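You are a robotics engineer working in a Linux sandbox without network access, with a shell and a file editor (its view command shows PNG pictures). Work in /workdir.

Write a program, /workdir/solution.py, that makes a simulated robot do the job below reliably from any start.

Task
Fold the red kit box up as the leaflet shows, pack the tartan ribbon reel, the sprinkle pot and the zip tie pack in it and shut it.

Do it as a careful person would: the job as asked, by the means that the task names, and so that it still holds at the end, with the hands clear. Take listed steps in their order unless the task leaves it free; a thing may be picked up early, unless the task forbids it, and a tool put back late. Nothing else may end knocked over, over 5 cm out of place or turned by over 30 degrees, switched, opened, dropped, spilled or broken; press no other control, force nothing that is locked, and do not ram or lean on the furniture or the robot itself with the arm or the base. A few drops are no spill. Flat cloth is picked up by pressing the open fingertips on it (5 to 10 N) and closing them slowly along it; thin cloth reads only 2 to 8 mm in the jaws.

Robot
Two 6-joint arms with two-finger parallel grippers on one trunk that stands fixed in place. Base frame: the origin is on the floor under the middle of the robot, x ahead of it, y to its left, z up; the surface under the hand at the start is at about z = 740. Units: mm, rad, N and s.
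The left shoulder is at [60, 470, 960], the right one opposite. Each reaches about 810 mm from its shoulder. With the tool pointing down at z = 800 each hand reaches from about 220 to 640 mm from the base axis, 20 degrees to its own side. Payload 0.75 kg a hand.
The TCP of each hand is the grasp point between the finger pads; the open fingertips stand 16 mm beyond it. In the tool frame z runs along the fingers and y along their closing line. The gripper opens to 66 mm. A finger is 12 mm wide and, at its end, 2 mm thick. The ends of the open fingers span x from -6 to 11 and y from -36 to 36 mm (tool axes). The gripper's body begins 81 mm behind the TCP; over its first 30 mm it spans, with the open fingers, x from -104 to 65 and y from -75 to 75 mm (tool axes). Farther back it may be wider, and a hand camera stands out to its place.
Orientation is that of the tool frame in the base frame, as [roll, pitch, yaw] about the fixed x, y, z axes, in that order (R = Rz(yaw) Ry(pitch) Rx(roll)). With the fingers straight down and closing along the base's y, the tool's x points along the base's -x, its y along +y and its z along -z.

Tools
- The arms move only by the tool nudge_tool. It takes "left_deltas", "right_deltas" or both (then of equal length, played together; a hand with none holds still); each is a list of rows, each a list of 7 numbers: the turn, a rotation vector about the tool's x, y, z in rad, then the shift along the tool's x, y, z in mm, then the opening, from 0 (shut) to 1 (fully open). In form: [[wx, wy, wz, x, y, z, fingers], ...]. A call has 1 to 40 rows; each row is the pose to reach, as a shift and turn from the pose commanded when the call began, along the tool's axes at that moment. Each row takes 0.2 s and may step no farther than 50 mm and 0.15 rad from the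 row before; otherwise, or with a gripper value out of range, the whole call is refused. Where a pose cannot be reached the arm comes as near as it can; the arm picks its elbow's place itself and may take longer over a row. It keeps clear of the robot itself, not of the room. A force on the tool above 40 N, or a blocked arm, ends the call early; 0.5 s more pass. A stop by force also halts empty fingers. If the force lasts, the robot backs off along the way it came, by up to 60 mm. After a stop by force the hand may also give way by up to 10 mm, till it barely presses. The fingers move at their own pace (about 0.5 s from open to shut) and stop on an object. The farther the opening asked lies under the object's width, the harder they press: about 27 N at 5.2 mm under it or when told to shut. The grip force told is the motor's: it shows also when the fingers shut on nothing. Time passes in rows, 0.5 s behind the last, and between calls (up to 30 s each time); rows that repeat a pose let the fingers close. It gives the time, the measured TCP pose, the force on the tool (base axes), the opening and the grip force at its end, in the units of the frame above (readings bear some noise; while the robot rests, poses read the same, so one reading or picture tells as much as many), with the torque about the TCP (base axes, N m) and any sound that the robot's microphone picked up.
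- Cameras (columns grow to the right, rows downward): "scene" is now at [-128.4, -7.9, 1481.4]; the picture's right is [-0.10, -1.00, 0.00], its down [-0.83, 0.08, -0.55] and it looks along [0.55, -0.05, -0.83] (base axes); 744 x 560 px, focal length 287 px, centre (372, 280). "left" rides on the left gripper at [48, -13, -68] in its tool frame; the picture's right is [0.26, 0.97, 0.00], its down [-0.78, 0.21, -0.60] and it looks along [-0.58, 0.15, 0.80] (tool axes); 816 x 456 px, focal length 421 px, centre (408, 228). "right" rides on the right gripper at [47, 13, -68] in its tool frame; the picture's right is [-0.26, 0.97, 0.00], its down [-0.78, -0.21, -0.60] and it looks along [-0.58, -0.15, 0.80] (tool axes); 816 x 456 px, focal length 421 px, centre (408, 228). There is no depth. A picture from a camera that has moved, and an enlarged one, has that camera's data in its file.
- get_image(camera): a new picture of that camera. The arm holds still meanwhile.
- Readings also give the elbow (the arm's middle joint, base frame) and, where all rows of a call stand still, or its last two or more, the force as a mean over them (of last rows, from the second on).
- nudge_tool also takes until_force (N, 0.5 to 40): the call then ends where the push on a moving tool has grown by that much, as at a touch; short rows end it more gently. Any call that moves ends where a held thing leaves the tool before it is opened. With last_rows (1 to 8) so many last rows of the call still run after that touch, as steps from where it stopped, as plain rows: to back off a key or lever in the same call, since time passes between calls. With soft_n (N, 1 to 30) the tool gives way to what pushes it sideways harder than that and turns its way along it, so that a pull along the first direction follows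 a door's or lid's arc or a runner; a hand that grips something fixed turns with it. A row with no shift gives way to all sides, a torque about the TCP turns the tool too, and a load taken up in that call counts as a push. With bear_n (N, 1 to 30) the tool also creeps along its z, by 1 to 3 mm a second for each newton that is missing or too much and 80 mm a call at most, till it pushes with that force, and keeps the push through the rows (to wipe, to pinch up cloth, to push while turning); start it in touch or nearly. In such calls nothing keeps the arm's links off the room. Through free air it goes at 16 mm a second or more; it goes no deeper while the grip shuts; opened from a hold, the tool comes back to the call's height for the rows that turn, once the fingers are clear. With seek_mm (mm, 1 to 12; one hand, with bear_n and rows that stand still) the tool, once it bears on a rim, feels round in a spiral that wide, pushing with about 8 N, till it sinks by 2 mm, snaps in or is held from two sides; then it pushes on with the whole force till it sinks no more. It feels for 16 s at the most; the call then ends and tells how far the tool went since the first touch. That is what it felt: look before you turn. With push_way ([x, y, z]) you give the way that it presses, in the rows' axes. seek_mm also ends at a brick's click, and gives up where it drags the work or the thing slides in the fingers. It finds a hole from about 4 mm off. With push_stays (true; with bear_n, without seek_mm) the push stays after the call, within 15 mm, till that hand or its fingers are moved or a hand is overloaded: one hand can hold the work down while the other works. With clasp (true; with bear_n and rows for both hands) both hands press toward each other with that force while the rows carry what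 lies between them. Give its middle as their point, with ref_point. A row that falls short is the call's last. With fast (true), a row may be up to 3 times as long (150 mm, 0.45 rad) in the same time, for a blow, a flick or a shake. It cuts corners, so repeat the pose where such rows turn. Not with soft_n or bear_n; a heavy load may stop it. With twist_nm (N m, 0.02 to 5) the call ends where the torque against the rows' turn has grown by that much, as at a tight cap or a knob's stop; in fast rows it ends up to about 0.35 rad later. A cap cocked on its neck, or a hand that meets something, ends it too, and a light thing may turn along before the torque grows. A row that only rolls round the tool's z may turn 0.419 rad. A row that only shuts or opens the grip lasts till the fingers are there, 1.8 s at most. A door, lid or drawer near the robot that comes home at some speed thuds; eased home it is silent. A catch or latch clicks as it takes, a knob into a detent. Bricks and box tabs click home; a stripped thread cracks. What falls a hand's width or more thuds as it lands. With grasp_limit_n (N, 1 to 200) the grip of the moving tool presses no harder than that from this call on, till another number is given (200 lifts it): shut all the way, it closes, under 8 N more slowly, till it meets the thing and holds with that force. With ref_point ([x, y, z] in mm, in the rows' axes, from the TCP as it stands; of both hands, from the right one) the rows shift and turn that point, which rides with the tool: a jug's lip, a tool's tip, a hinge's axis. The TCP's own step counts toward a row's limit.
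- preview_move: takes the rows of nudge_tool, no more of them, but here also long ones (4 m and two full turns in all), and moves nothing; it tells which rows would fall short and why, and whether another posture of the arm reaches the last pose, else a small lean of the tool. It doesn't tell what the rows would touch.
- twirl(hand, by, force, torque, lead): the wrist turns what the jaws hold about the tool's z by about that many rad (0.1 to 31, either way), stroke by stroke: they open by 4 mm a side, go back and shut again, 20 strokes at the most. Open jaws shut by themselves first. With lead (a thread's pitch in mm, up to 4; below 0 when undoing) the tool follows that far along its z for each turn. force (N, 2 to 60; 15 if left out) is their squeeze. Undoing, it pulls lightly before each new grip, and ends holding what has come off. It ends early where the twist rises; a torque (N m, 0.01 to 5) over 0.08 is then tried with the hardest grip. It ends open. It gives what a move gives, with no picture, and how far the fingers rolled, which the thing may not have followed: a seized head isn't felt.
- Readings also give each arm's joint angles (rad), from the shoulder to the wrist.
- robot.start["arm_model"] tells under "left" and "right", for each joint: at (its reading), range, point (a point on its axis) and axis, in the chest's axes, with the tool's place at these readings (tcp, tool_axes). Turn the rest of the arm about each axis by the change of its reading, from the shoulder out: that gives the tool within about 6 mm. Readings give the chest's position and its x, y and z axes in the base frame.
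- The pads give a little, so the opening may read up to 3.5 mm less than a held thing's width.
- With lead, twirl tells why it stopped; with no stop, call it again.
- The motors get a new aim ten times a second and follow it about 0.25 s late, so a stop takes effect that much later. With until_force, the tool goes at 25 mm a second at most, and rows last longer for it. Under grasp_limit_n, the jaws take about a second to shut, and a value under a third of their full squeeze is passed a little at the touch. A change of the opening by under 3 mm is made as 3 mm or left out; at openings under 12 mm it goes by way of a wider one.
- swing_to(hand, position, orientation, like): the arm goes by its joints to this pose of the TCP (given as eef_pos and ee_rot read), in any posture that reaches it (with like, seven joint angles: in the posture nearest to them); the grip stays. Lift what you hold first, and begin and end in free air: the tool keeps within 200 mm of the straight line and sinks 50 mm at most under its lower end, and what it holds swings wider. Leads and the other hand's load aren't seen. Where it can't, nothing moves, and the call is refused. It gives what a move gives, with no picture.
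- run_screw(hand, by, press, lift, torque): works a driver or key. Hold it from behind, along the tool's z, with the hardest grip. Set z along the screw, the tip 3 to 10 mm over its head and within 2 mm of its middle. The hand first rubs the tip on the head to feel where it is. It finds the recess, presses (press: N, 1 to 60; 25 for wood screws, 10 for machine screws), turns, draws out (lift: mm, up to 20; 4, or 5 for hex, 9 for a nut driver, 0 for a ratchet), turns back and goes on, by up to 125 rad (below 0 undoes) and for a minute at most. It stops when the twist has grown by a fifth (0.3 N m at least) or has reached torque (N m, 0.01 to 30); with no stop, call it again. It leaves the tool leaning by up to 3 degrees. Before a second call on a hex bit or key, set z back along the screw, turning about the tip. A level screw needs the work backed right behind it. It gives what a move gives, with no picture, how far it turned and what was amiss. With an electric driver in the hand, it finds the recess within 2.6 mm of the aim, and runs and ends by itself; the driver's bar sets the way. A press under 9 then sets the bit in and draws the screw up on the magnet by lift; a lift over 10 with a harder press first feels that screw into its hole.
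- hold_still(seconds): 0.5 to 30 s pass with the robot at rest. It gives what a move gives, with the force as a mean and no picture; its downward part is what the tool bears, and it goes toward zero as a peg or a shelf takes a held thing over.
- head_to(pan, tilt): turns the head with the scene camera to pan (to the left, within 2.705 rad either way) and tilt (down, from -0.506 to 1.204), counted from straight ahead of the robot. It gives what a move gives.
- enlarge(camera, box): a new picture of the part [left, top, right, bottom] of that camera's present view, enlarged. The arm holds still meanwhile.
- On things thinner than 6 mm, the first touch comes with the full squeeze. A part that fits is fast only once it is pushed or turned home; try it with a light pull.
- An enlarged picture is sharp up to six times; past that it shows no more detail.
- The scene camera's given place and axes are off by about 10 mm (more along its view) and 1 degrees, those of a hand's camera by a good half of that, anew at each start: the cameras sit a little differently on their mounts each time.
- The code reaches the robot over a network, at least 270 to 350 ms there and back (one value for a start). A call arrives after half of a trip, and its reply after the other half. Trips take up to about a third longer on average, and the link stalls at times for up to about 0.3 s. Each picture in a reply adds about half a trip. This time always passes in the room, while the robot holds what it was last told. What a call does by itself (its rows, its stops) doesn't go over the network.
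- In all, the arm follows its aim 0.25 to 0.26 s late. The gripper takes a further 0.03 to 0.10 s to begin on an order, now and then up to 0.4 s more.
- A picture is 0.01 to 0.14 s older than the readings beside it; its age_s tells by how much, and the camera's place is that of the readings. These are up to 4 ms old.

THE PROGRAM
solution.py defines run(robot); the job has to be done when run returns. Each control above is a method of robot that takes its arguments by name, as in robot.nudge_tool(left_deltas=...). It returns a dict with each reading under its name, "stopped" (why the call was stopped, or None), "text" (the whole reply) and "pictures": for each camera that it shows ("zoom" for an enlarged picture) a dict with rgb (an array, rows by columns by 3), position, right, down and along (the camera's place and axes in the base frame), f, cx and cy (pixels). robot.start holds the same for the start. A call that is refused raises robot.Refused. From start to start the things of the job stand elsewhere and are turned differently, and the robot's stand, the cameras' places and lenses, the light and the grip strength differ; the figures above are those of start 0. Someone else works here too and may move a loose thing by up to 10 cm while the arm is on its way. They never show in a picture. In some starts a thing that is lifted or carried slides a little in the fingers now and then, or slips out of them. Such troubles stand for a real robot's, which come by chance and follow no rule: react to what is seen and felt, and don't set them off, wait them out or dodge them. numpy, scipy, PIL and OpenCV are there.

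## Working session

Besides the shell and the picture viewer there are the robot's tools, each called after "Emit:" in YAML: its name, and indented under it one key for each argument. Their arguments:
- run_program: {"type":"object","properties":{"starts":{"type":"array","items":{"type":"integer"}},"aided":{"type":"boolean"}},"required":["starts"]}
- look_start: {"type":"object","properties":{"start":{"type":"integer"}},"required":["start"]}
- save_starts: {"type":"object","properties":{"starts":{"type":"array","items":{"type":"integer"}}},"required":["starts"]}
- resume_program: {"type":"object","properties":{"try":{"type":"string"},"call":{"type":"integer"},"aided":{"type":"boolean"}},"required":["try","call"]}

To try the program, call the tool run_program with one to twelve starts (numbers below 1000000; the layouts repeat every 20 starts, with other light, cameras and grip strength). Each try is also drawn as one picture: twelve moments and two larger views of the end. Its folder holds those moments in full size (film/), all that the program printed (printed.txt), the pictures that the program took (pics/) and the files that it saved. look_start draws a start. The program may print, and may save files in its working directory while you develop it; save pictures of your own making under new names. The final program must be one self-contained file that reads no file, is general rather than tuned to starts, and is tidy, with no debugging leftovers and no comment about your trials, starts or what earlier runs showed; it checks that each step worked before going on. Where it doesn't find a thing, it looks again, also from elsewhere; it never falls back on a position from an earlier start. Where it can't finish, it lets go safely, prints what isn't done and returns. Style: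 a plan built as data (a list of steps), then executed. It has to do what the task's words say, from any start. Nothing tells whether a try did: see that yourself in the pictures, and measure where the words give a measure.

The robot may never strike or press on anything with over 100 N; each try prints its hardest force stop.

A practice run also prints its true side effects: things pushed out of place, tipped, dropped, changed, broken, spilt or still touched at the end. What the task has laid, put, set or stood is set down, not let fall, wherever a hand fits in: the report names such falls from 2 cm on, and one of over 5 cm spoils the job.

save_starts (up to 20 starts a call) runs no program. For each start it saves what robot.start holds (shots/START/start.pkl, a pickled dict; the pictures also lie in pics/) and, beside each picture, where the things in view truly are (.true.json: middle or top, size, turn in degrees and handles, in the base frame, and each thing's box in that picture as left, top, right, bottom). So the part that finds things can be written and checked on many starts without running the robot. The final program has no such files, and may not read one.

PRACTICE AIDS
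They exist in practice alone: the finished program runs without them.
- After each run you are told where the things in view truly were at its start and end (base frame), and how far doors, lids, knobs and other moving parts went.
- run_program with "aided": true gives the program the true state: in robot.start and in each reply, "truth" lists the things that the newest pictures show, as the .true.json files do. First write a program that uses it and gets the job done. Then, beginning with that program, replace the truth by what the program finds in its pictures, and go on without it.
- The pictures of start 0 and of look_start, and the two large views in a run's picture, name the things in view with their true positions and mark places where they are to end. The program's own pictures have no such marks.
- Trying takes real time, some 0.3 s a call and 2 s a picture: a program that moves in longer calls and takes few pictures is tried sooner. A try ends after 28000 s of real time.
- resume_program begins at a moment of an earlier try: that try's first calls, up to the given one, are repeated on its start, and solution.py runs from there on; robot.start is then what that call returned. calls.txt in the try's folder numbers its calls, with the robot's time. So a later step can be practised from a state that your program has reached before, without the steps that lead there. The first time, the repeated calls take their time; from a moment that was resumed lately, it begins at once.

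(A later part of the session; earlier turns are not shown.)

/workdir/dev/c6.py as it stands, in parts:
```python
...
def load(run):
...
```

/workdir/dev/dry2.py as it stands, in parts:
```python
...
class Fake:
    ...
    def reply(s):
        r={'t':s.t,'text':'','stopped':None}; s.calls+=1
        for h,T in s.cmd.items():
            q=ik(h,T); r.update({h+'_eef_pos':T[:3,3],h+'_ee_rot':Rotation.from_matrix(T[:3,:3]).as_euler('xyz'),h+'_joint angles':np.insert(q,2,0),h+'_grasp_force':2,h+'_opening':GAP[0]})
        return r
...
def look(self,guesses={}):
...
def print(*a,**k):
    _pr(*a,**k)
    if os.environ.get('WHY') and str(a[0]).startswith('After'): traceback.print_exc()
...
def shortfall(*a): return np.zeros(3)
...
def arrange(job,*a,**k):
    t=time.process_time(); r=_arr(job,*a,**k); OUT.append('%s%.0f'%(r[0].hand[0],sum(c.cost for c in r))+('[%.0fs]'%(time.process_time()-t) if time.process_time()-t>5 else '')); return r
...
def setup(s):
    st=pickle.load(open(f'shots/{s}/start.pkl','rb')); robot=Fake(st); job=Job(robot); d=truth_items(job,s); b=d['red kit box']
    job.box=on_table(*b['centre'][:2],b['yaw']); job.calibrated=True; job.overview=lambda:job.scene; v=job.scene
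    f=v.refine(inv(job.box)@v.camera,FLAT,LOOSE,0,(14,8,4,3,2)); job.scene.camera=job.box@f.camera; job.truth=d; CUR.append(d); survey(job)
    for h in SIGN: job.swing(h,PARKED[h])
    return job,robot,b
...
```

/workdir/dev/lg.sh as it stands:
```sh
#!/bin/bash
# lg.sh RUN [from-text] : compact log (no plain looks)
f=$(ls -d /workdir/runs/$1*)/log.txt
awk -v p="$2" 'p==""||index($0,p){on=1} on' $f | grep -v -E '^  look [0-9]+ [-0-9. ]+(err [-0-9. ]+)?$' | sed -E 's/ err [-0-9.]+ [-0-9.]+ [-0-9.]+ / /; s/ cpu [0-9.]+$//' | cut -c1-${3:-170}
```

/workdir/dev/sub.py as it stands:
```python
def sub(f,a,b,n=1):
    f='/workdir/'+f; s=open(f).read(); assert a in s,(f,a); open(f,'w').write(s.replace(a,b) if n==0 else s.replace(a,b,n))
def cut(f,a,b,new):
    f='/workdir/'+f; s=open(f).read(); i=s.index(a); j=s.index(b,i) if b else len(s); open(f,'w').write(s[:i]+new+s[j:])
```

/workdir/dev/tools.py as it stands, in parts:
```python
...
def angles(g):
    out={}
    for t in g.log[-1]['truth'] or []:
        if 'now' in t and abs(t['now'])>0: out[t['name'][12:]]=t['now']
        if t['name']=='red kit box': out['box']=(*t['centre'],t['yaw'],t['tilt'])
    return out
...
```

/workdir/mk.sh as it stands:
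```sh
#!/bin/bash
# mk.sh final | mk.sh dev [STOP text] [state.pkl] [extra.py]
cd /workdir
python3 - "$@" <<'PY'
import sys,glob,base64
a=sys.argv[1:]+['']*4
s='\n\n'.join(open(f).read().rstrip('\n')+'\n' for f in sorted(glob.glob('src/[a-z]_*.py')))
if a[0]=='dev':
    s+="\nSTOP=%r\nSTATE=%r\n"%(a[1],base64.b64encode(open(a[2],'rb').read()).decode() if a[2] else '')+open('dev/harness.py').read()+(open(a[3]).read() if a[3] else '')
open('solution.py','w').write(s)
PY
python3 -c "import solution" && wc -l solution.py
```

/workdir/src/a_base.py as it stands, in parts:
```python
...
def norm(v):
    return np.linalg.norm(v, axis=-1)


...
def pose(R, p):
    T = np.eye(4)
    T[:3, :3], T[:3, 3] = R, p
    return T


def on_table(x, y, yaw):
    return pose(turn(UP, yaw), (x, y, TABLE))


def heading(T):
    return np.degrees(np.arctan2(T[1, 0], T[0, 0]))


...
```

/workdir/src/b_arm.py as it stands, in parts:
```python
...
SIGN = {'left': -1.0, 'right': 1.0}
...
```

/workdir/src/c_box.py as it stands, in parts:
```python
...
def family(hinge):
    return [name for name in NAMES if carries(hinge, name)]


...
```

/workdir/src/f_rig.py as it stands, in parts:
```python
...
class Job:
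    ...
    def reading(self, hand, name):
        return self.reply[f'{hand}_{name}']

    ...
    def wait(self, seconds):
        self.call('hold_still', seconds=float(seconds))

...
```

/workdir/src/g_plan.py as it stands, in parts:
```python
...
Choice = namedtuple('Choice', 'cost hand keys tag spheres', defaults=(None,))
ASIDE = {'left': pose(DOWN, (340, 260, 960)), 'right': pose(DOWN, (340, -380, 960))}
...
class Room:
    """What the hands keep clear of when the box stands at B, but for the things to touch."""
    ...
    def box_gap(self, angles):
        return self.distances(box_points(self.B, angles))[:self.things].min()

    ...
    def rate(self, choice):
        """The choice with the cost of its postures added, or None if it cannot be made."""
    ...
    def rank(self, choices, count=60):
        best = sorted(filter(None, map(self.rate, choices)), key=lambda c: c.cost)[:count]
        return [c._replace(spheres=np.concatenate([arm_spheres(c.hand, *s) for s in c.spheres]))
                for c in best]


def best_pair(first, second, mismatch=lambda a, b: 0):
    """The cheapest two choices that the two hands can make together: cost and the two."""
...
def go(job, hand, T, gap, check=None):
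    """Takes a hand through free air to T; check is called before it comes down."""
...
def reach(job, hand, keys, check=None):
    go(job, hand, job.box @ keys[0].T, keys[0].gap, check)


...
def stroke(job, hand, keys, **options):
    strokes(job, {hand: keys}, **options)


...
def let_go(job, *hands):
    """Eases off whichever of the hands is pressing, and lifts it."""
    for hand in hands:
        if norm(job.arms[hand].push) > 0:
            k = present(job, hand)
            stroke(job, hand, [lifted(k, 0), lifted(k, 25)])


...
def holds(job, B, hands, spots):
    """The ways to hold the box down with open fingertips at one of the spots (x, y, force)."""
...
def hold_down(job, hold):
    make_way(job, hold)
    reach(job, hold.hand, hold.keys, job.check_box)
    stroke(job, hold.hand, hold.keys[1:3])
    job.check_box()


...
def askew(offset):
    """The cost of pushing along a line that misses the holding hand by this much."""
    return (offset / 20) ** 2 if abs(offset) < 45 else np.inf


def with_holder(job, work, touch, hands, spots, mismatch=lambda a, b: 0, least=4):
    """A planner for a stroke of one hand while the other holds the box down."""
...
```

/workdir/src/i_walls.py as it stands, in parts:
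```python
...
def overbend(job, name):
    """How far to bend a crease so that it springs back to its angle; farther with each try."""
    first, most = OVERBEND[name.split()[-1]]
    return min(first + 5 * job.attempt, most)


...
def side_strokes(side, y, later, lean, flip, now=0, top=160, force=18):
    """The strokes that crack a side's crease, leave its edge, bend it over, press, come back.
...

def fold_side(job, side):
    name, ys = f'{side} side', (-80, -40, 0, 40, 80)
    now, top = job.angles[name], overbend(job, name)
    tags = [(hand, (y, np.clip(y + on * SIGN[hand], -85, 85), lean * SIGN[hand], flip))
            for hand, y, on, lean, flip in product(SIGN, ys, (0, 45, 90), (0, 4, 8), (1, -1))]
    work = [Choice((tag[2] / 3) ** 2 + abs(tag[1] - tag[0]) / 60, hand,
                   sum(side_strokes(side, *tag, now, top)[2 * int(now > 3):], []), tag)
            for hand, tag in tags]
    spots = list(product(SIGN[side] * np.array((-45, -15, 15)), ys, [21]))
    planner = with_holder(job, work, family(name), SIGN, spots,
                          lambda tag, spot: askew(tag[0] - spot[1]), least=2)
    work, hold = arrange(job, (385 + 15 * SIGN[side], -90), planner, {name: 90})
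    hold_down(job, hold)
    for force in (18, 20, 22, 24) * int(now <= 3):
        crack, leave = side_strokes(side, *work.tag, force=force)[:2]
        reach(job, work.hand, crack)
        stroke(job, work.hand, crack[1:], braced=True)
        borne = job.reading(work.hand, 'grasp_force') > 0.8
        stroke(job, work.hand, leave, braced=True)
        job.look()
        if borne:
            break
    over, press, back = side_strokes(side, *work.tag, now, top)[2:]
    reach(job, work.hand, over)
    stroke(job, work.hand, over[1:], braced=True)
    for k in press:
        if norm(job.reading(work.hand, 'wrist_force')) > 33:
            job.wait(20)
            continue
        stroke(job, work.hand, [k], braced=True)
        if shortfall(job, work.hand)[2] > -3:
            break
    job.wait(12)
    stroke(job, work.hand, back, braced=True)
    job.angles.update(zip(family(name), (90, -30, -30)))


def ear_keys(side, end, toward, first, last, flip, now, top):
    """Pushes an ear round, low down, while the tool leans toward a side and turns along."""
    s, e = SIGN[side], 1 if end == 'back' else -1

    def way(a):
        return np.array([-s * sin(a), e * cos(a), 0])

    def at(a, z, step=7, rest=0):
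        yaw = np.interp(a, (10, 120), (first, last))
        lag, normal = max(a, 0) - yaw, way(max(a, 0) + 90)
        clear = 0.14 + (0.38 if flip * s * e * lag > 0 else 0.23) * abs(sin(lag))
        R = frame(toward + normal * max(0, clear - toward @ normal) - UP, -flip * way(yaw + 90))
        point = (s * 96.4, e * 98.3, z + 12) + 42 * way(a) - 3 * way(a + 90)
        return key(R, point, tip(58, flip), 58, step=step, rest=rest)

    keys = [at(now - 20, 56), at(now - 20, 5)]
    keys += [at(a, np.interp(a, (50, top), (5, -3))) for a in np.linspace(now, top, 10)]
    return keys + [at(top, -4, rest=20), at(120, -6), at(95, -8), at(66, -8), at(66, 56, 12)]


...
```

```bash
cd /workdir && sed -i "s/h+'_grasp_force':2,/h+'_grasp_force':2,h+'_wrist_force':np.zeros(3),/" dev/dry2.py && cat dev/dryall.sh && time (python3 dev/dry2.py 8 12 & python3 dev/dry2.py 0 19; wait)
```

```text
cd /workdir; python3 dev/dry2.py 0 1 2 3 4 5 6 7 8 9 > /tmp/d0.txt 2>&1 & python3 dev/dry2.py 10 11 12 13 14 15 16 17 18 19 > /tmp/d1.txt 2>&1; wait; cat /tmp/d0.txt /tmp/d1.txt
0 321,-69,160  ls:->370,-90,180r3 rs:->400,-90,180Rr2 rbe:r2 rfe:l1 lbe:r3 lfe:->370,-90,180Rl7 rfw:l1 tiwi:l5 llot:r2 rbw:r3 rw:r2 lw:r2 f:r2 ptrr:->335,-70,180Rl2 psp:l1 pztp:l4 sl:r2 | t 766 calls 188 looks 59 cpu 14 
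Trying to fold the right side: the hands find no postures for it.
8 327,-245,183  ls:->370,-234,180r3 rs: | t 64 calls 19 looks 6 cpu 24 FAIL
12 331,-275,170  ls:->370,-222,180r3 rs:->400,-210,180Rr5[5s] rbe:r4 rfe:l5 lbe:->400,-222,180Rr7 lfe:->355,-222,170r5[8s] rfw:->360,-222,180l6 tiwi:->315,-126,180Rl5 llot:->380,-114,180Rr3 rbw:r4 rw:r3 lw:r4 f:r3 ptrr:->320,-106,180Rl3 psp:l2 pztp:l6 sl:r2 | t 819 calls 210 looks 66 cpu 28 
Trying to fold the right side: the hands find no postures for it.Traceback (most recent call last):
  File "/workdir/dev/dry2.py", line 78, in <module>
    print(s,xyh(on_table(*b['centre'][:2],b['yaw'])),''.join(OUT),'| t %.0f calls %d looks %d cpu %.0f'%(robot.t,robot.calls,robot.looks,time.process_time()-t),u or '',flush=True)
                                                                                                                             ^^^^^^^^^^^
AttributeError: 'Fake' object has no attribute 'looks'

real	0m57.611s
user	1m51.144s
sys	0m0.291s
```

```bash
cd /workdir && cat > dev/near.py <<'EOF'
import sys
sys.argv=[sys.argv[0]]+sys.argv[1:]
src=open('/workdir/dev/dry2.py').read().split("if __name__")[0]
exec(src)
import matplotlib
EOF
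python3 -c "import matplotlib" ; cat src/h_calib.py
```

```text
# ---------------------------------------------------------------------------- calibration

Sighting = namedtuple('Sighting', 'view points pixels normals')
LOOSE = np.array([.03, .03, .06, 25, 25, 15])


def misfit(sighting, camera):
    view, points, pixels, normals = sighting
    return ((view.project(camera, points) - pixels) * normals).sum(1)


def finger_outline(view, mount, gap):
    """Points on the fingers' outline as their hand's camera sees it, and the way out of it."""
    points, normals = [], []
    for side in (1, -1):
        corners = np.array([(x, side * (gap / 2 + y), TIP_Z - d) for d in (0, 38)
                            for x in (TIP_X[0] - .365 * d, TIP_X[1] + .194 * d)
                            for y in (.103 * d - .19, 1.56 + .459 * d)])
        pixels = view.project(mount, corners)
        hull = cv2.convexHull(np.float32(pixels), returnPoints=False)[:, 0]
        for a, b in zip(hull, np.roll(hull, -1)):
            n = int(min(norm(pixels[b] - pixels[a]) / 3, 25)) * (min(a, b) < 4)
            normal = unit((pixels[b] - pixels[a])[::-1] * (1, -1))
            points += [corners[a] + (corners[b] - corners[a]) * (k + .5) / n for k in range(n)]
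            normals += [normal * np.sign(normal @ (pixels[a] - pixels.mean(0)))] * n
    return np.array(points), np.array(normals)


def finger_sighting(view, light, mount, gap, reach):
    points, normals = finger_outline(view, mount, gap)
    pixels = view.project(mount, points)
    across = sample(light, pixels[:, None]
                    + np.arange(-reach - 4, reach + 4.5)[:, None] * normals[:, None])
    good = (across[:, :-6] < 1) & (across[:, 6:] > np.maximum(across[:, :-6] + 0.3, 1))
    offset, found = peaks(across[:, 4:-2] - across[:, 2:-4], good, 4 * reach)
    found &= view.inside(pixels, reach)
    pixels = pixels + offset[:, None] * normals
    return Sighting(view, points[found], pixels[found], normals[found])


def fit_mount(arm, groups):
    """Finds how the camera truly sits on its hand, from groups of (view, opening).

    In the mean of the views with one opening, the dark fingers stand out from all else.
    """
    view, means = groups[0][0][0], []
    for group in groups:
        light = np.mean([v.rgb.max(2) for v, _ in group], 0)
        level = 0.8 * cv2.threshold(np.uint8(light), 0, 255, cv2.THRESH_OTSU)[0]
        means.append((light / level, np.mean([gap for _, gap in group])))
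    shifts, merit = np.array(list(product(np.arange(-24, 25, 2.0), repeat=3))), 0
    for light, gap in means:
        points, normals = finger_outline(view, arm.told_mount, gap)
        pixels = view.project(arm.told_mount, points - shifts[:, None] @ arm.told_mount[:3, :3].T)
        inner, outer = (np.clip(sample(light, pixels + d * normals), .7, 1.2) for d in (-7, 7))
        merit += (outer - inner).mean(1)
    x, spread = np.r_[NOTHING, shifts[np.argmax(merit)]], np.repeat((.012, 8), 3)
    for reach in (14, 6, 3):
        seen = [finger_sighting(view, light, arm.told_mount @ twist(x), gap, reach)
                for light, gap in means]

        def errors(x):
            return np.concatenate([misfit(s, arm.told_mount @ twist(x)) for s in seen] + [x / spread])
        x = least_squares(errors, x, x_scale=spread, loss='cauchy', f_scale=reach / 4).x
    arm.mount = arm.told_mount @ twist(x)


def fit_arms(job, sightings, rough):
    """Finds the blank's place and the arms' joint offsets from (hand, joints, sighting)."""
    spread = np.r_[15, 15, 1.7, np.tile([.02] * 6 + [.005, .005, .001, 2, 2, 1], 2)]

    def unpack(x):
        box = on_table(*(x[:3] + (rough[0, 3], rough[1, 3], heading(rough))))
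        return box, {hand: (y[:6], twist(y[6:])) for hand, y in zip(SIGN, x[3:].reshape(2, 12))}

    def errors(x):
        box, arms = unpack(x)
        return np.concatenate([
            misfit(s, inv(box) @ fk(hand, q + arms[hand][0]) @ arms[hand][1] @ job.arms[hand].mount)
            * np.sqrt(12 / len(s.points)) for hand, q, s in sightings] + [0.7 * x / spread])

    solution = least_squares(errors, 0 * spread, x_scale=spread, loss='soft_l1')
    job.box, arms = unpack(solution.x)
    for hand, arm in job.arms.items():
        arm.offsets, arm.tool = arms[hand]
    return np.sqrt((solution.fun ** 2).sum() / 12 / len(sightings))


def vantage_points(job, hand, count=8):
    """Varied poses from which the hand's camera sees much of the blank's outline."""
    random, room = np.random.default_rng(job.attempt), Room(job, job.box, least=35)
    outline, found = box_points(job.box, FLAT)[OUTLINE[3]], []
    for _ in range(6000):
        R = turn(UP, random.uniform(0, 360)) @ turn(X, random.uniform(0, 35))
        R = R @ turn(UP, random.uniform(0, 360)) @ DOWN
        T = pose(R, random.uniform((-130, -200, 70), (130, 200, 170)))
        seen = apply(inv(job.box @ T @ job.arms[hand].mount), outline)
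        u, v = (seen[:, :2] / np.maximum(seen[:, 2:], 1)).T
        shown = (np.abs(u) < .95) & (v > -.53) & (v < np.where(np.abs(u) < .3, .53, -.28))
        choice = shown.sum() > 28 and room.rate(Choice(0, hand, [Key(T, FULL_GAP)], None))
        if choice and choice.cost < 2.5 and margin(ik(hand, job.box @ shifted(T, 70 * UP))) > 0.2:
            found.append((job.box @ T, ik(hand, job.box @ T)))
            if len(found) == 60:
                break
    if len(found) < count:
        raise Stuck(f'the {hand} hand cannot look at the blank')
    known, chosen = np.eye(6) * 1e-3, []
    for _ in range(count):
        gains = [J.T @ J for J in (jacobian(hand, q) * np.repeat((1, .1), 3)[:, None]
                                   for _, q in found)]
        best = int(np.argmax([np.linalg.slogdet(known + gain)[1] for gain in gains]))
        known += gains[best]
        chosen.append(found.pop(best))
    return [T for T, _ in sorted(chosen, key=lambda pair: pair[1][5])]


def find_blank(job):
    """Finds the flat blank, turning the head if need be; gives its view and the camera over it."""
    pan, tilt = job.reply['head pan, tilt']
    for turned in (None, (0, 0.95), (0.5, 0.95), (-0.5, 0.95), (pan, tilt)):
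        if turned:
            job.call('head_to', pan=float(turned[0]), tilt=float(turned[1]))
        for B in search(job.overview(), FLAT, (400, -100), range(0, 360, 5)):
            view = job.zoom(box_points(B, FLAT), 12)
            fit = view.refine(inv(B) @ view.camera, FLAT, LOOSE, 0, (40, 24, 12, 6, 3, 3))
            if fit.share > 0.7:
                B = view.camera @ inv(fit.camera)
                job.box = on_table(B[0, 3], B[1, 3], heading(B))
                return view, fit.camera
    raise Stuck('the flat blank is not to be seen')


def set_scene_camera(job, view, over_box):
    """Corrects the scene camera so that it sees the blank where that is known to be."""
    correction = inv(view.camera) @ job.box @ over_box
    job.scene_mount = job.scene_mount @ correction
    job.scene.camera, view.camera = job.scene.camera @ correction, view.camera @ correction


def survey(job):
    """Finds the things around the box that hands and box have to keep clear of."""
    view = job.overview()
    job.things = {'platform': PLATFORM, **dict(enumerate(red_heaps(view, job.box)))}
    for name, shape, xs, ys, least in (('leaflet', LEAFLET, (430, 780), (-480, 230), 0.45),
                                       ('tray', TRAY, (260, 660), (-80, 480), 0.6)):
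        spans = np.arange(*xs, 7.0), np.arange(*ys, 7.0), np.arange(-30, 31, 3.0)
        block, merit = spot_shape(view, shape, spans, (6, 3, 3))
        if merit > least:
            job.things[name] = block
    spot_items(job, ITEMS, job.things['tray'].pose[:2, 3] if 'tray' in job.things else (420, 200))


def sight_blank(job, hand, joints, view, reaches):
    """The blank's outline in a hand camera's view, as a list of one sighting or none."""
    arm = job.arms[hand]
    camera = inv(job.box) @ fk(hand, joints + arm.offsets) @ arm.tool @ arm.mount
    fit = view.refine(camera, FLAT, 2 * LOOSE, 0, reaches)
    edges = view.match(view.edges(fit.camera, FLAT), 3)
    found = Sighting(view, edges.point, edges.pixel, edges.normal)
    return [(hand, joints, found)] * int(fit.share > 0.75)


def calibrate(job):
    """Finds the blank, and from its outline the errors of both arms and all three cameras."""
    for hand, arm in job.arms.items():
        arm.offsets, arm.tool = np.zeros(6), np.eye(4)
        job.swing(hand, PARKED[hand])
    view, over_box = find_blank(job)
    set_scene_camera(job, view, over_box)
    survey(job)
    rough, shots, sightings = job.box, [], []
    for hand in ('right', 'left'):
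        fingers = []
        for k, T in enumerate(vantage_points(job, hand)):
            go(job, hand, T, 40 if k % 2 else FULL_GAP)
            job.wait(0.6)
            shots.append((hand, job.joints(hand), job.hand_view(hand)))
            fingers.append((shots[-1][2], job.reading(hand, 'opening')))
        park(job, hand)
        fit_mount(job.arms[hand], (fingers[::2], fingers[1::2]))
    for shot in shots:
        sightings += sight_blank(job, *shot, (70, 45, 25, 12, 6, 4))
        if len(sightings) > 1:
            fit_arms(job, sightings, rough)
    sightings = sum((sight_blank(job, *shot, (16, 8, 4)) for shot in shots), [])
    if min(sum(seen[0] == hand for seen in sightings) for hand in SIGN) < 6:
        raise Stuck('a hand camera saw too little of it')
    error = fit_arms(job, sightings, rough)
    if max(norm(arm.tool[:3, 3]) for arm in job.arms.values()) > 6:
        raise Stuck('what the hand cameras saw does not fit together')
    set_scene_camera(job, view, over_box)
    before = job.box
    job.look()
    if count_steps(before, job.box, 2.5, 0.012) > 1 or error > 2.5:
        raise Moved('the blank did not lie still')
    job.calibrated = True
    survey(job)Traceback (most recent call last):
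  File "<string>", line 1, in <module>
    import matplotlib
ModuleNotFoundError: No module named 'matplotlib'
```

```bash
cd /workdir && ls shots/8/pics shots/19/pics; dev/lg.sh 075_start48 "" 170 | tail -40
```

```text
shots/19/pics:
000_left.json
000_left.png
000_left.true.json
000_right.json
000_right.png
000_right.true.json
000_scene.json
000_scene.png
000_scene.true.json

shots/8/pics:
000_left.json
000_left.png
000_left.true.json
000_right.json
000_right.png
000_right.true.json
000_scene.json
000_scene.png
000_scene.true.json
  slide 239 388 -232 180.0 -> 370 -234 170.0 ['l(55,-180)', 'r(-55,230)']
  look 243 388 -231 180.0 lfe?-45/-37 lbe?-45/-39
  look 247 377 -236 175.0 lfe?-45/-37 lbe?-45/-39
  look 249 374 -235 171.6 lfe?-45/-37 lbe?-45/-39
  look 251 373 -234 170.4 lfe?-45/-37 lbe?-45/-39
  slide 252 373 -234 170.4 -> 370 -234 170.4 ['r(0,30)']
  look 255 373 -234 170.4 lfe?-45/-37 lbe?-45/-39
  look 259 372 -234 170.5 lfe?-45/-37 lbe?-45/-39
  plan 260 l 5.4 None r 0.9 (-50,55)
  look 262 372 -234 170.5 lfe?-45/-37 lbe?-45/-39
  look 265 372 -234 170.5 lfe?-45/-37 lbe?-45/-39
  look 270 372 -234 170.5 rs=87/86 rfe=85/85 lfe?-45/-37 lbe?-45/-39
FOLD THE LEFT BACK EAR try 0 call 270 t 694
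  slide 270 372 -234 170.5 -> 370 -234 190.0 ['l(55,-180)', 'r(-55,230)']
  look 274 371 -234 170.6 lfe?-45/-37 lbe?-45/-39
  look 278 379 -232 185.8 lfe?-45/-37 lbe=-45/-39
  look 280 380 -232 187.8 lfe?-45/-37 lbe=-45/-39
   # 281 ["left hand out of reach, approached as far as the arm can: row 1 (row 1: the arm would meet the robot's body; short by 8.0 mm and 0.017 rad)"]
  !! 281 Trying to fold the left back ear: a move ended early (out of reach).
  look 288 372 -242 189.5 ls=97/96 lfe?-45/-37 lbe=-40/-39
FOLD THE LEFT BACK EAR try 1 call 288 t 734
  plan 288 r 3.2 None l 2.9 (-50,-130)
  look 290 372 -242 189.5 lfe?-45/-37
  look 293 372 -242 189.6 lfe?-45/-37
  look 298 372 -243 189.5 ls=93/92 lfe?-45/-37 lbe=91/91
FOLD THE LEFT FRONT EAR try 0 call 298 t 769
  slide 298 372 -243 189.5 -> 370 -234 170.0 ['l(55,-180)', 'r(-55,230)']
  look 302 372 -243 189.5 lfe?-45/-37
  look 306 372 -240 176.4 lfe?-45/-37
  look 308 374 -235 171.6 lfe?-45/-37
  look 310 373 -234 170.4 lfe?-45/-37
  slide 311 373 -234 170.4 -> 370 -246 170.4 ['r(0,30)']
  look 314 373 -233 170.4 lfe?-45/-37
  look 318 370 -243 170.5 lfe?-45/-37
  plan 319 r 4.6 None l 2.5 (50,-130)
  look 321 370 -243 170.5 lfe?-45/-37
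  look 324 370 -244 170.5 lfe?-45/-37
  look 328 370 -245 170.3 ls=93/91 lfe=87/85
STOP 328
END 328 t 852
```

View /workdir/shots/8/pics/000_scene.png

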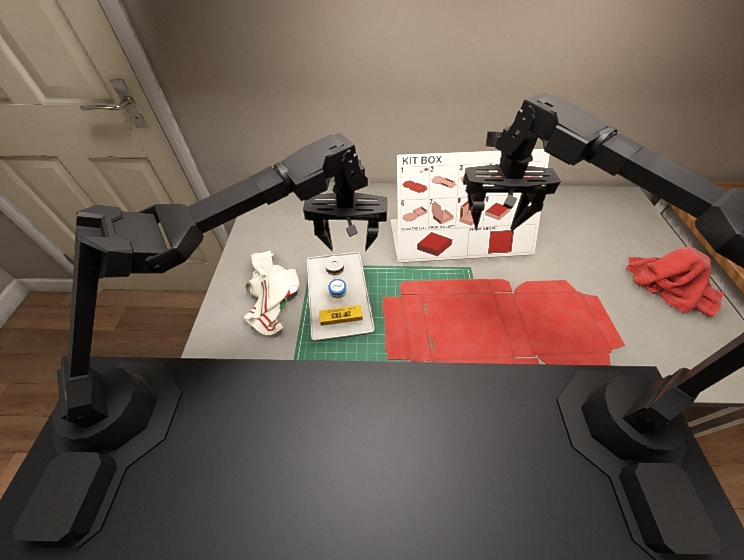

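View /workdir/shots/19/pics/000_scene.png

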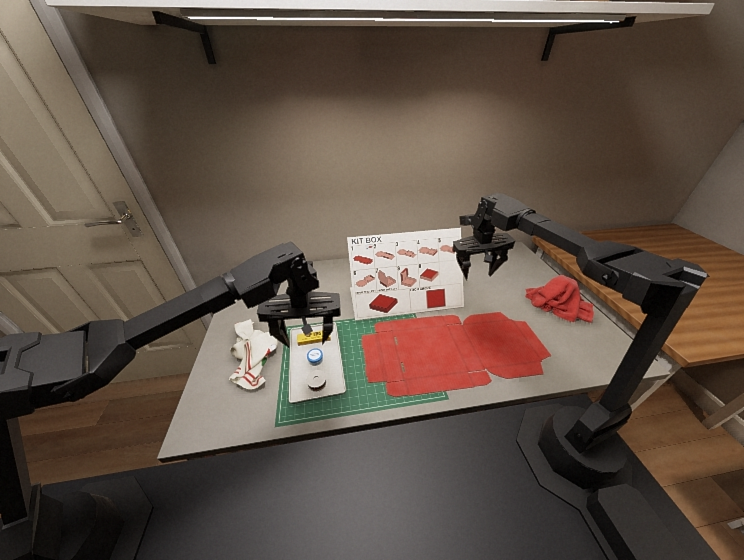

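```bash
cd /workdir && python3 - <<'EOF'
import json,glob
for s in range(20):
    T=json.load(open(f'shots/{s}/pics/000_scene.true.json')); T=T if isinstance(T,list) else T.get('things',T)
    o=[]
    for t in T:
        if t['name'].startswith('red kit box ') or t['name'] in('tartan ribbon reel','sprinkle pot','zip tie pack'): continue
        c=t.get('centre') or t.get('top')
        o.append('%s %.0f,%.0f,%s'%(t['name'][:14],c[0],c[1],'%.0f'%t['yaw'] if 'yaw' in t else ''))
    print(s,' | '.join(o))
EOF
```

```text
0 red kit box 321,-69,160 | trims tray 515,258,91 | towel 430,433,
1 red kit box 410,-230,165 | trims tray 416,136,-88 | towel 480,333,
2 red kit box 318,-115,-163 | trims tray 460,251,93 | towel 430,433,
3 red kit box 358,-177,163 | trims tray 402,147,-91
4 red kit box 290,-155,166 | towel 430,383, | trims tray 417,180,96 | leaflet 622,-226,-83
5 red kit box 429,-118,-174 | trims tray 417,196,-83 | towel 530,384,
6 red kit box 360,-143,159 | trims tray 414,167,-96 | towel 430,383,
7 red kit box 400,-136,-180 | trims tray 383,240,-84 | towel 480,433,
8 red kit box 327,-245,-177 | trims tray 419,92,100 | towel 430,283,
9 red kit box 407,-102,-148 | trims tray 415,201,-97 | towel 530,383,
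10 red kit box 380,-127,177 | trims tray 394,258,-92 | towel 480,433,
11 red kit box 304,-124,161 | trims tray 381,188,-96 | towel 430,383,
12 red kit box 331,-275,170 | trims tray 463,92,-92
13 red kit box 331,-87,160 | trims tray 393,222,-89
14 red kit box 374,-83,-180 | towel 480,433, | trims tray 399,225,-92
15 red kit box 375,-118,-165 | towel 430,383, | trims tray 390,196,-95
16 red kit box 358,-45,155 | trims tray 486,281,82 | towel 480,483,
17 red kit box 292,-130,151 | trims tray 424,185,89 | towel 430,383,
18 red kit box 416,-93,151 | trims tray 391,297,-82 | towel 480,483,
19 red kit box 439,-287,179 | trims tray 465,77,-87 | leaflet 707,-277,-90
```

```bash
cd /workdir && cat > dev/near.py <<'EOF'
import sys
exec(open('/workdir/dev/dry2.py').read().split("if __name__")[0])
s=int(sys.argv[1]); job,robot,b=setup(s)
if s!=19: job.angles['left side']=92
print({k:(np.round(v.pose[:2,3]),round(heading(v.pose))) for k,v in job.things.items()})
side='right'; name='right side'; ys=(-80,-40,0,40,80)
tags = [(hand, (y, np.clip(y + on * SIGN[hand], -85, 85), lean * SIGN[hand], flip)) for hand, y, on, lean, flip in product(SIGN, ys, (0, 45, 90), (0, 4, 8), (1, -1))]
work = [Choice((tag[2] / 3) ** 2 + abs(tag[1] - tag[0]) / 60, hand, sum(side_strokes(side, *tag, 0, 160), []), tag) for hand, tag in tags]
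spots = list(product(SIGN[side] * np.array((-45, -15, 15)), ys, [21]))
for x,y,yaw in eval(sys.argv[2]):
    B=on_table(x,y,yaw); room=Room(job,B)
    r=Room(job,B,family(name),2).rank(work); h=holds(job,B,['left'],spots)
    p=best_pair(r,h,lambda tag, spot: askew(tag[0] - spot[1]))
    print(x,y,yaw,'clear %.0f %.0f'%(room.box_gap(job.angles),room.box_gap({**job.angles,name:90})),'work',len(r),[(c.hand[0],round(c.cost,1),c.tag[:2]) for c in r[:2]],'hold',len(h),[(round(c.cost,1),c.tag) for c in h[:1]],'pair %.1f'%p[0])
EOF
python3 dev/near.py 19 "[(439,-287,179),(430,-250,180),(415,-234,180),(400,-234,180),(400,-222,180),(415,-222,180)]" 2>&1 | sed 's/np.int64//g;s/np.float64//g' & python3 dev/near.py 8 "[(370,-234,180),(385,-234,180),(388,-234,180),(395,-234,180),(385,-234,170),(385,-234,190),(400,-234,180)]" 2>&1 | sed 's/np.int64//g;s/np.float64//g'; wait
```

```text
{'platform': (array([0., 0.]), 0), 0: (array([0., 0.]), 0), 'leaflet': (array([ 562., -289.]), 6), 'tray': (array([419.,  90.]), 10)}
370 -234 180 clear 12 12 work 0 [] hold 5 [((2.7), [(15.0), -80])] pair inf
385 -234 180 clear 14 14 work 0 [] hold 2 [((3.1), [(15.0), -80])] pair inf
388 -234 180 clear 14 14 work 0 [] hold 2 [((3.2), [(15.0), -80])] pair inf
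395 -234 180 clear 15 15 work 18 [('r', (1.6), (-80, (-80.0))), ('r', (1.8), (-40, (-40.0)))] hold 1 [((4.0), [(15.0), -80])] pair inf
385 -234 170 clear 10 10 work 9 [('r', (0.6), (-80, (-80.0))), ('r', (2.4), (-80, (-80.0)))] hold 1 [((4.0), [(15.0), -80])] pair inf
385 -234 190 clear 15 15 work 0 [] hold 3 [((2.9), [(15.0), -80])] pair inf
400 -234 180 clear 16 16 work 19 [('r', (0.2), (-80, (-80.0))), ('r', (0.4), (-40, (-40.0)))] hold 1 [((4.1), [(15.0), -80])] pair inf
{'platform': (array([0., 0.]), 0), 0: (array([0., 0.]), 0), 'leaflet': (array([ 618., -278.]), 0), 'tray': (array([462.,  73.]), 1)}
439 -287 179 clear 31 31 work 10 [('r', (0.3), (-80, (-80.0))), ('r', (0.8), (-40, (-40.0)))] hold 0 [] pair inf
430 -250 180 clear 32 32 work 18 [('r', (0.0), (-80, (-80.0))), ('r', (0.4), (-40, (-40.0)))] hold 0 [] pair inf
415 -234 180 clear 15 15 work 19 [('r', (0.0), (-80, (-80.0))), ('r', (0.2), (-40, (-40.0)))] hold 0 [] pair inf
400 -234 180 clear 15 15 work 19 [('r', (0.2), (-80, (-80.0))), ('r', (0.4), (-40, (-40.0)))] hold 1 [((4.1), [(15.0), -80])] pair inf
400 -222 180 clear 3 3 work 27 [('r', (0.2), (-80, (-80.0))), ('r', (0.3), (-40, (-40.0)))] hold 4 [((2.9), [(15.0), -80])] pair 17.1
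415 -222 180 clear 3 3 work 26 [('r', (0.0), (-80, (-80.0))), ('r', (0.1), (-40, (-40.0)))] hold 1 [((4.0), [(15.0), -80])] pair inf
```

```bash
cd /workdir && cat dev/sub.py && python3 - <<'EOF'
exec(open('dev/sub.py').read())
cut('src/i_walls.py','def fold_side(job, side):','def ear_keys(','''def fold_side(job, side):
    name, ys = f'{side} side', (-80, -40, 0, 40, 80)
    now, top = job.angles[name], overbend(job, name)
    ways = {(hand, tag): side_strokes(side, *tag, now, top)
            for hand, y, on, lean, flip in product(SIGN, ys, (0, 45, 90), (0, 4, 8), (1, -1))
            for tag in [(y, np.clip(y + on * SIGN[hand], -85, 85), lean * SIGN[hand], flip)]}

    def work(B):
        room = Room(job, B, family(name), 2)
        for (hand, tag), (crack, leave, over, press, back) in ways.items():
            alone = room.rate(Choice((tag[2] / 3) ** 2 + abs(tag[1] - tag[0]) / 60, hand,
                                     [press[0], press[-1], *back], tag))
            if alone:
                yield alone._replace(keys=(crack + leave) * int(now <= 3) + over)

    spots = list(product(SIGN[side] * np.array((-45, -15, 15)), (-120, *ys), [21]))
    planner = with_holder(job, work, family(name), SIGN, spots,
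                          lambda tag, spot: askew(tag[0] - spot[1]), least=2)
    work, hold = arrange(job, (385 + 15 * SIGN[side], -90), planner, {name: 90})
    hold_down(job, hold)
    for force in (18, 20, 22, 24) * int(now <= 3):
        crack, leave = side_strokes(side, *work.tag, force=force)[:2]
        reach(job, work.hand, crack)
        stroke(job, work.hand, crack[1:], braced=True)
        borne = job.reading(work.hand, 'grasp_force') > 0.8
        stroke(job, work.hand, leave, braced=True)
        job.look()
        if borne:
            break
    over, press, back = ways[work.hand, work.tag][2:]
    reach(job, work.hand, over)
    stroke(job, work.hand, over[1:], braced=True)
    let_go(job, hold.hand)
    go(job, hold.hand, ASIDE[hold.hand], hold.keys[0].gap)
    for k in press:
        if norm(job.reading(work.hand, 'wrist_force')) > 33:
            job.wait(20)
            continue
        stroke(job, work.hand, [k])
        if shortfall(job, work.hand)[2] > -3:
            break
    job.wait(12)
    stroke(job, work.hand, back)
    job.angles.update(zip(family(name), (90, -30, -30)))


''')
EOF
grep -n "^def ear_keys" src/i_walls.py; (python3 dev/dry2.py 8 & python3 dev/dry2.py 19; wait)
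```

```text
def sub(f,a,b,n=1):
    f='/workdir/'+f; s=open(f).read(); assert a in s,(f,a); open(f,'w').write(s.replace(a,b) if n==0 else s.replace(a,b,n))
def cut(f,a,b,new):
    f='/workdir/'+f; s=open(f).read(); i=s.index(a); j=s.index(b,i) if b else len(s); open(f,'w').write(s[:i]+new+s[j:])
127:def ear_keys(side, end, toward, first, last, flip, now, top):
19 439,-287,179  rs:->400,-234,179Rr3 ls:r4 lbe:r7 lfe:->355,-234,170r5[7s] rbe:->370,-234,180r9 rfe:->370,-234,170l6 rfw:->360,-234,180l5 tiwi:->285,-138,180Rl6 llot:->380,-126,180Rr4 rbw:r4 rw:r4 lw:r4 f:r4 ptrr:->335,-130,180Rl5 psp:l4 pztp:l7 sl:r2 | t 800 calls 208 looks 65 cpu 25 
8 327,-245,183  ls:->370,-234,180r3 rs:->400,-234,180Rr4 rbe:r5 rfe:->370,-234,170l6 lbe:->400,-234,180r7 lfe:->370,-234,170r6[7s] rfw:->345,-246,180l8 tiwi:->285,-138,180Rl6 llot:->380,-138,180Rr4 rbw:r4 rw:r4 lw:r4 f:r4 ptrr:->320,-130,180Rl5 psp:l3 pztp:l6 sl:r2 | t 819 calls 214 looks 67 cpu 29 
```

```bash
cd /workdir && cat dev/x_plat.py && ./mk.sh dev "front wall" runs/074_start48/state_143.pkl dev/x_plat.py
```

```text
def EXTRA(job): job.things['platform']=PLATFORM
2295 solution.py
```

Emit:
resume_program:
  try: "074_start48"
  call: 143
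  aided: true

```text
start 48: the program ran to its end; ended at 656 s after 111 calls; force stops 0; side effects: kit box front is still touched; picture: runs/076_start48/film.png
truly, at the start (base frame, mm): red kit box middle [328.0, -245.0, 741.0], turned -177.0 degrees; tartan ribbon reel middle [508.0, 108.0, 756.0], turned 100.0 degrees; red kit box inside top [328.0, -247.0, 743.0], turned -177.0 degrees; sprinkle pot middle [424.0, 93.0, 757.0], turned 100.0 degrees; zip tie pack middle [340.0, 78.0, 754.0], turned 100.0 degrees; trims tray middle [419.0, 92.0, 746.0], turned 100.0 degrees; red kit box back wall middle [335.0, -372.0, 741.0], turned to -0.0 degrees (shut 90.0, open 0.0); red kit box left side middle [450.0, -238.0, 741.0], turned to 0.0 degrees (shut 90.0, open 0.0); red kit box inner wall middle [317.0, -61.0, 741.0], turned to 0.0 degrees (shut 90.0, open 0.0); red kit box left back ear middle [456.0, -365.0, 741.0], turned to 0.0 degrees (shut 90.0, open 0.0); towel middle [430.0, 283.0, 761.0], its own corners [[564.0, 298.0, 742.0], [491.0, 345.0, 741.0], [295.0, 219.0, 763.0], [420.0, 298.0, 783.0]], 21% lying open; red kit box wall top middle [319.0, -89.0, 741.0], turned to -0.0 degrees (shut 90.0, open 0.0); red kit box right side middle [206.0, -252.0, 741.0], turned to 0.0 degrees (shut 90.0, open 0.0); red kit box front wall middle [321.0, -118.0, 741.0], turned to -0.0 degrees (shut 90.0, open 0.0); red kit box right back ear middle [213.0, -378.0, 741.0], turned to 0.0 degrees (shut 90.0, open 0.0); red kit box left front ear middle [442.0, -111.0, 741.0], turned to -0.0 degrees (shut 90.0, open 0.0)
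truly, at the end (base frame, mm): red kit box middle [373.0, -234.0, 742.0], turned 170.0 degrees; tartan ribbon reel middle [508.0, 108.0, 756.0], turned 100.0 degrees; red kit box inside top [373.0, -235.0, 743.0], turned 170.0 degrees; sprinkle pot middle [424.0, 93.0, 757.0], turned 100.0 degrees; zip tie pack middle [340.0, 78.0, 754.0], turned 100.0 degrees; red kit box right front ear middle [323.0, -122.0, 768.0], turned to 83.3 degrees (shut 90.0, open 0.0); red kit box front wall middle [394.0, -108.0, 741.0], turned to -0.0 degrees (shut 90.0, open 0.0); red kit box wall top middle [399.0, -80.0, 741.0], turned to 0.0 degrees (shut 90.0, open 0.0); red kit box left front ear middle [455.0, -146.0, 766.0], turned to 85.7 degrees (shut 90.0, open 0.0); red kit box inner wall middle [404.0, -52.0, 742.0], turned to 0.1 degrees (shut 90.0, open 0.0); red kit box left side middle [467.0, -250.0, 767.0], turned to 91.5 degrees (shut 90.0, open 0.0); red kit box right side middle [277.0, -217.0, 767.0], turned to 88.4 degrees (shut 90.0, open 0.0); trims tray middle [419.0, 92.0, 746.0], turned 100.0 degrees; red kit box left back ear middle [423.0, -342.0, 766.0], turned to 89.8 degrees (shut 90.0, open 0.0); red kit box right back ear middle [288.0, -321.0, 768.0], turned to 85.7 degrees (shut 90.0, open 0.0); leaflet middle [652.0, -277.0, 873.0], turned -84.0 degrees
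truly, parts that move: red kit box back wall turns from 90 (shut) to 0 (open) degrees: -0 at the start, -0.1 to -0 on the way, -0 at the end; red kit box left side turns from 90 (shut) to 0 (open) degrees: 0 at the start, 0 to 96.1 on the way, 91.5 at the end; red kit box inner wall turns from 90 (shut) to 0 (open) degrees: 0 at the start, 0 to 0.1 on the way, 0.1 at the end; red kit box left back ear turns from 90 (shut) to 0 (open) degrees: 0 at the start, -44.4 to 155.6 on the way, 89.8 at the end; red kit box wall top turns from 90 (shut) to 0 (open) degrees: -0 at the start, -0.1 to 0.1 on the way, 0 at the end; red kit box right side turns from 90 (shut) to 0 (open) degrees: 0 at the start, 0 to 155.4 on the way, 88.4 at the end; red kit box front wall turns from 90 (shut) to 0 (open) degrees: -0 at the start, -0 to -0 on the way, -0 at the end; red kit box right back ear turns from 90 (shut) to 0 (open) degrees: 0 at the start, -56.8 to 123.7 on the way, 85.7 at the end
```

```bash
cd /workdir && dev/lg.sh 076_start48 "" 170 | head -40; grep -n "RIGHT SIDE" -A32 runs/076_start48/detail.txt | cut -c1-230 | head -60
```

```text
FOLD THE RIGHT SIDE try 0 call 143 t 323
  slide 143 370 -237 179.9 -> 400 -234 179.9 ['r(0,30)']
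  look 153 400 -233 178.9 lfe?-45/-38
  plan 154 r 1.0 (-80,-35,0,1) l 2.4 (-15,-120)
  look 156 401 -233 178.9 lfe?-45/-36
  look 159 401 -233 178.9 lfe?-45/-36
  look 163 401 -233 178.9 rs?0/9 lfe?-45/-36
  look 173 407 -235 178.8 rs=93/93 rfe=-31/-31 rbe=-31/-31 lfe?-45/-30
FOLD THE RIGHT BACK EAR try 0 call 173 t 413
  plan 173 r 1.6 None l 3.6 (0,-130)
  look 175 407 -235 178.8 lfe?-45/-30
  look 178 407 -235 178.8 lfe?-45/-30
  look 183 407 -235 178.8 rs=90/89 rbe=87/86 lfe?-45/-30
FOLD THE RIGHT FRONT EAR try 0 call 183 t 449
  slide 183 407 -235 178.8 -> 370 -234 170.0 ['l(55,-180)', 'r(-55,230)']
  look 187 407 -235 178.9 lfe?-45/-30
  look 191 380 -232 173.1 lfe?-45/-30
  look 193 375 -233 171.3 lfe?-45/-30
  look 195 372 -234 170.5 lfe?-45/-30
  plan 196 l 5.4 None r 0.9 (-50,55)
  look 198 372 -234 170.5 lfe?-45/-35
  look 201 372 -234 170.5 lfe?-45/-35
  look 206 372 -234 170.5 rs=88/88 rfe=84/84 lfe?-45/-35
FOLD THE LEFT BACK EAR try 0 call 206 t 511
  slide 206 372 -234 170.5 -> 370 -234 190.0 ['l(55,-180)', 'r(-55,230)']
  look 210 371 -235 170.4 lfe?-45/-35
  look 214 379 -232 185.8 lfe?-45/-35
  plan 215 r 2.7 None l 2.8 (0,-130)
  look 217 380 -232 185.8 lfe?-45/-36
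  look 220 380 -232 185.8 lfe?-45/-36
  look 224 380 -232 185.8 ls=94/92 lfe?-45/-36 lbe=91/90
FOLD THE LEFT FRONT EAR try 0 call 224 t 567
  slide 224 380 -232 185.8 -> 370 -234 170.0 ['l(55,-180)', 'r(-55,230)']
  look 228 380 -232 185.8 lfe?-45/-36
  look 232 373 -236 174.8 lfe?-45/-36
  look 234 373 -235 171.5 lfe?-45/-36
  look 236 372 -234 170.1 lfe?-45/-36
  slide 237 372 -234 170.1 -> 370 -234 170.1 ['r(0,30)']
  look 240 372 -234 170.1 lfe?-45/-36
  look 244 371 -234 170.1 lfe?-45/-36
1:FOLD THE RIGHT SIDE try 0 call 143 t 323
2-  slide 143 370 -237 179.9 -> 400 -234 179.9 ['r(0,30)']
3-144 nudg t328 | l7 at 42 -79 30 short 1 1 1 push 0 0 0 F -4 16 -7 gap 60 grip 0.1
4-145 nudg t335 | l27 at 44 -717 245 short 0 0 -1 push 0 0 0 F -10 -0 1 gap 60 grip 0.0
5-146 nudg t338 | r14 at -6 31 85 short 1 0 -0 push 0 0 0 F -8 -6 -3 gap 0 grip 19.6
6-  look 147 371 -236 179.9 err -2.5 -1.9 -0.3 
7-148 nudg t341 | r3 at -4 32 23 short -1 -1 -1 push 0 0 0 F -3 -1 3 gap 0 grip 19.7
8-149 nudg t343 | r6 at -3 32 3 short -2 -1 0 push 0 0 -11 F 1 1 18 gap 0 grip 19.9
9-150 nudg t344 | r4 at -27 29 3 short -7 -1 1 push 0 0 -11 F 15 6 21 gap 0 grip 19.5
10-  look 151 396 -233 178.9 err -2.7 -1.9 -0.2 
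11-152 nudg t346 | r1 at -8 33 3 short -6 0 0 push 0 0 -11 F 16 6 27 gap 0 grip 19.3
12-  look 153 400 -233 178.9 err -2.5 -2.3 -0.2 lfe?-45/-38
13-154 nudg t349 | r6 at -3 33 29 short -1 -0 -0 push 0 0 0 F 2 2 -6 gap 0 grip 19.4
14-  plan 154 r 1.0 (-80,-35,0,1) l 2.4 (-15,-120) cpu 3.7
15-155 nudg t354 | l19 at -15 -118 59 short -1 2 -1 push 0 0 0 F 10 -12 4 gap 60 grip 0.0
16-  look 156 401 -233 178.9 err -2.6 -2.1 -0.2 lfe?-45/-36
17-157 nudg t356 | l2 at -15 -117 26 short -0 1 -1 push 0 0 0 F 9 -11 5 gap 60 grip 0.0
18-158 nudg t358 | l8 at -15 -116 6 short -0 -1 1 push 0 0 -21 F -5 5 18 gap 60 grip 0.5
19-  look 159 401 -233 178.9 err -2.5 -1.9 -0.2 lfe?-45/-36
20-160 nudg t365 | l0 at -16 -116 6 short -0 -1 1 push 0 0 -21 F -3 3 22 gap 60 grip 0.1 | r22 at 123 -80 33 short -0 0 0 push 0 0 0 F -2 -2 4 gap 62 grip 0.0
21-161 nudg t372 | l33 at -16 -116 6 short -0 -0 0 push 8 -0 -21 F -3 -7 24 gap 60 grip 0.1 | r33 at 110 -78 25 short -1 -2 4 push -14 -0 -3 F 15 3 -6 gap 65 grip 6.6
22-162 nudg t374 | l4 at -15 -116 6 short -0 -0 1 push 0 0 -21 F 1 -1 22 gap 60 grip 0.1 | r4 at 122 -80 34 short 1 -0 -0 push 0 0 0 F -6 -8 -6 gap 62 grip 0.1
23-  look 163 401 -233 178.9 err -2.6 -2.0 -0.2 rs?0/9 lfe?-45/-36
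24-164 nudg t377 | l0 at -15 -116 6 short -0 -0 1 push 0 0 -21 F 1 -1 22 gap 60 grip 0.0 | r6 at 122 -34 32 short 0 -1 1 push 0 0 0 F -2 -2 4 gap 62 grip 0.2
25-165 nudg t385 | l36 at -16 -117 6 short 1 0 1 push 1 0 -21 F -5 3 21 gap 60 grip 0.1 | r36 at 46 -35 30 short -2 0 -7 push -2 -0 -5 F 12 5 35 gap 37 grip 3.8
26-166 nudg t387 | l7 at -17 -117 30 short 1 1 1 push 0 0 0 F -12 13 -9 gap 60 grip 0.1 | r0 at 45 -36 28 short -1 1 -4 push -2 -0 -5 F 7 3 21 gap 36 grip 0.2
27-167 nudg t392 | l19 at 72 -492 204 short 1 1 0 push 0 0 0 F -9 8 -1 gap 60 grip 0.1 | r0 at 44 -36 26 short -0 1 -3 push -2 -0 -5 F 4 3 17 gap 35 grip 0.1
28-168 nudg t394 | r3 at 43 -36 25 short 1 1 -4 push -3 0 -8 F 3 0 22 gap 36 grip 0.1
29-169 nudg t395 | r3 at 42 -36 25 short 1 1 -3 push -5 0 -13 F -1 -8 7 gap 36 grip 0.1
30-170 nudg t397 | r4 at 43 -36 25 short 1 1 -2 push -7 0 -19 F -2 -9 8 gap 36 grip 0.0
31-171 hold t410 | r0 at 43 -35 25 short 1 -0 -3 push -7 0 -19 F -1 -6 7 gap 35 grip 0.0
32-172 nudg t413 | r14 at 96 -34 68 short 0 -1 0 push 0 0 0 F -6 -8 -5 gap 41 grip 0.1
33-  look 173 407 -235 178.8 err -1.8 -2.1 -0.3 rs=93/93 rfe=-31/-31 rbe=-31/-31 lfe?-45/-30
```

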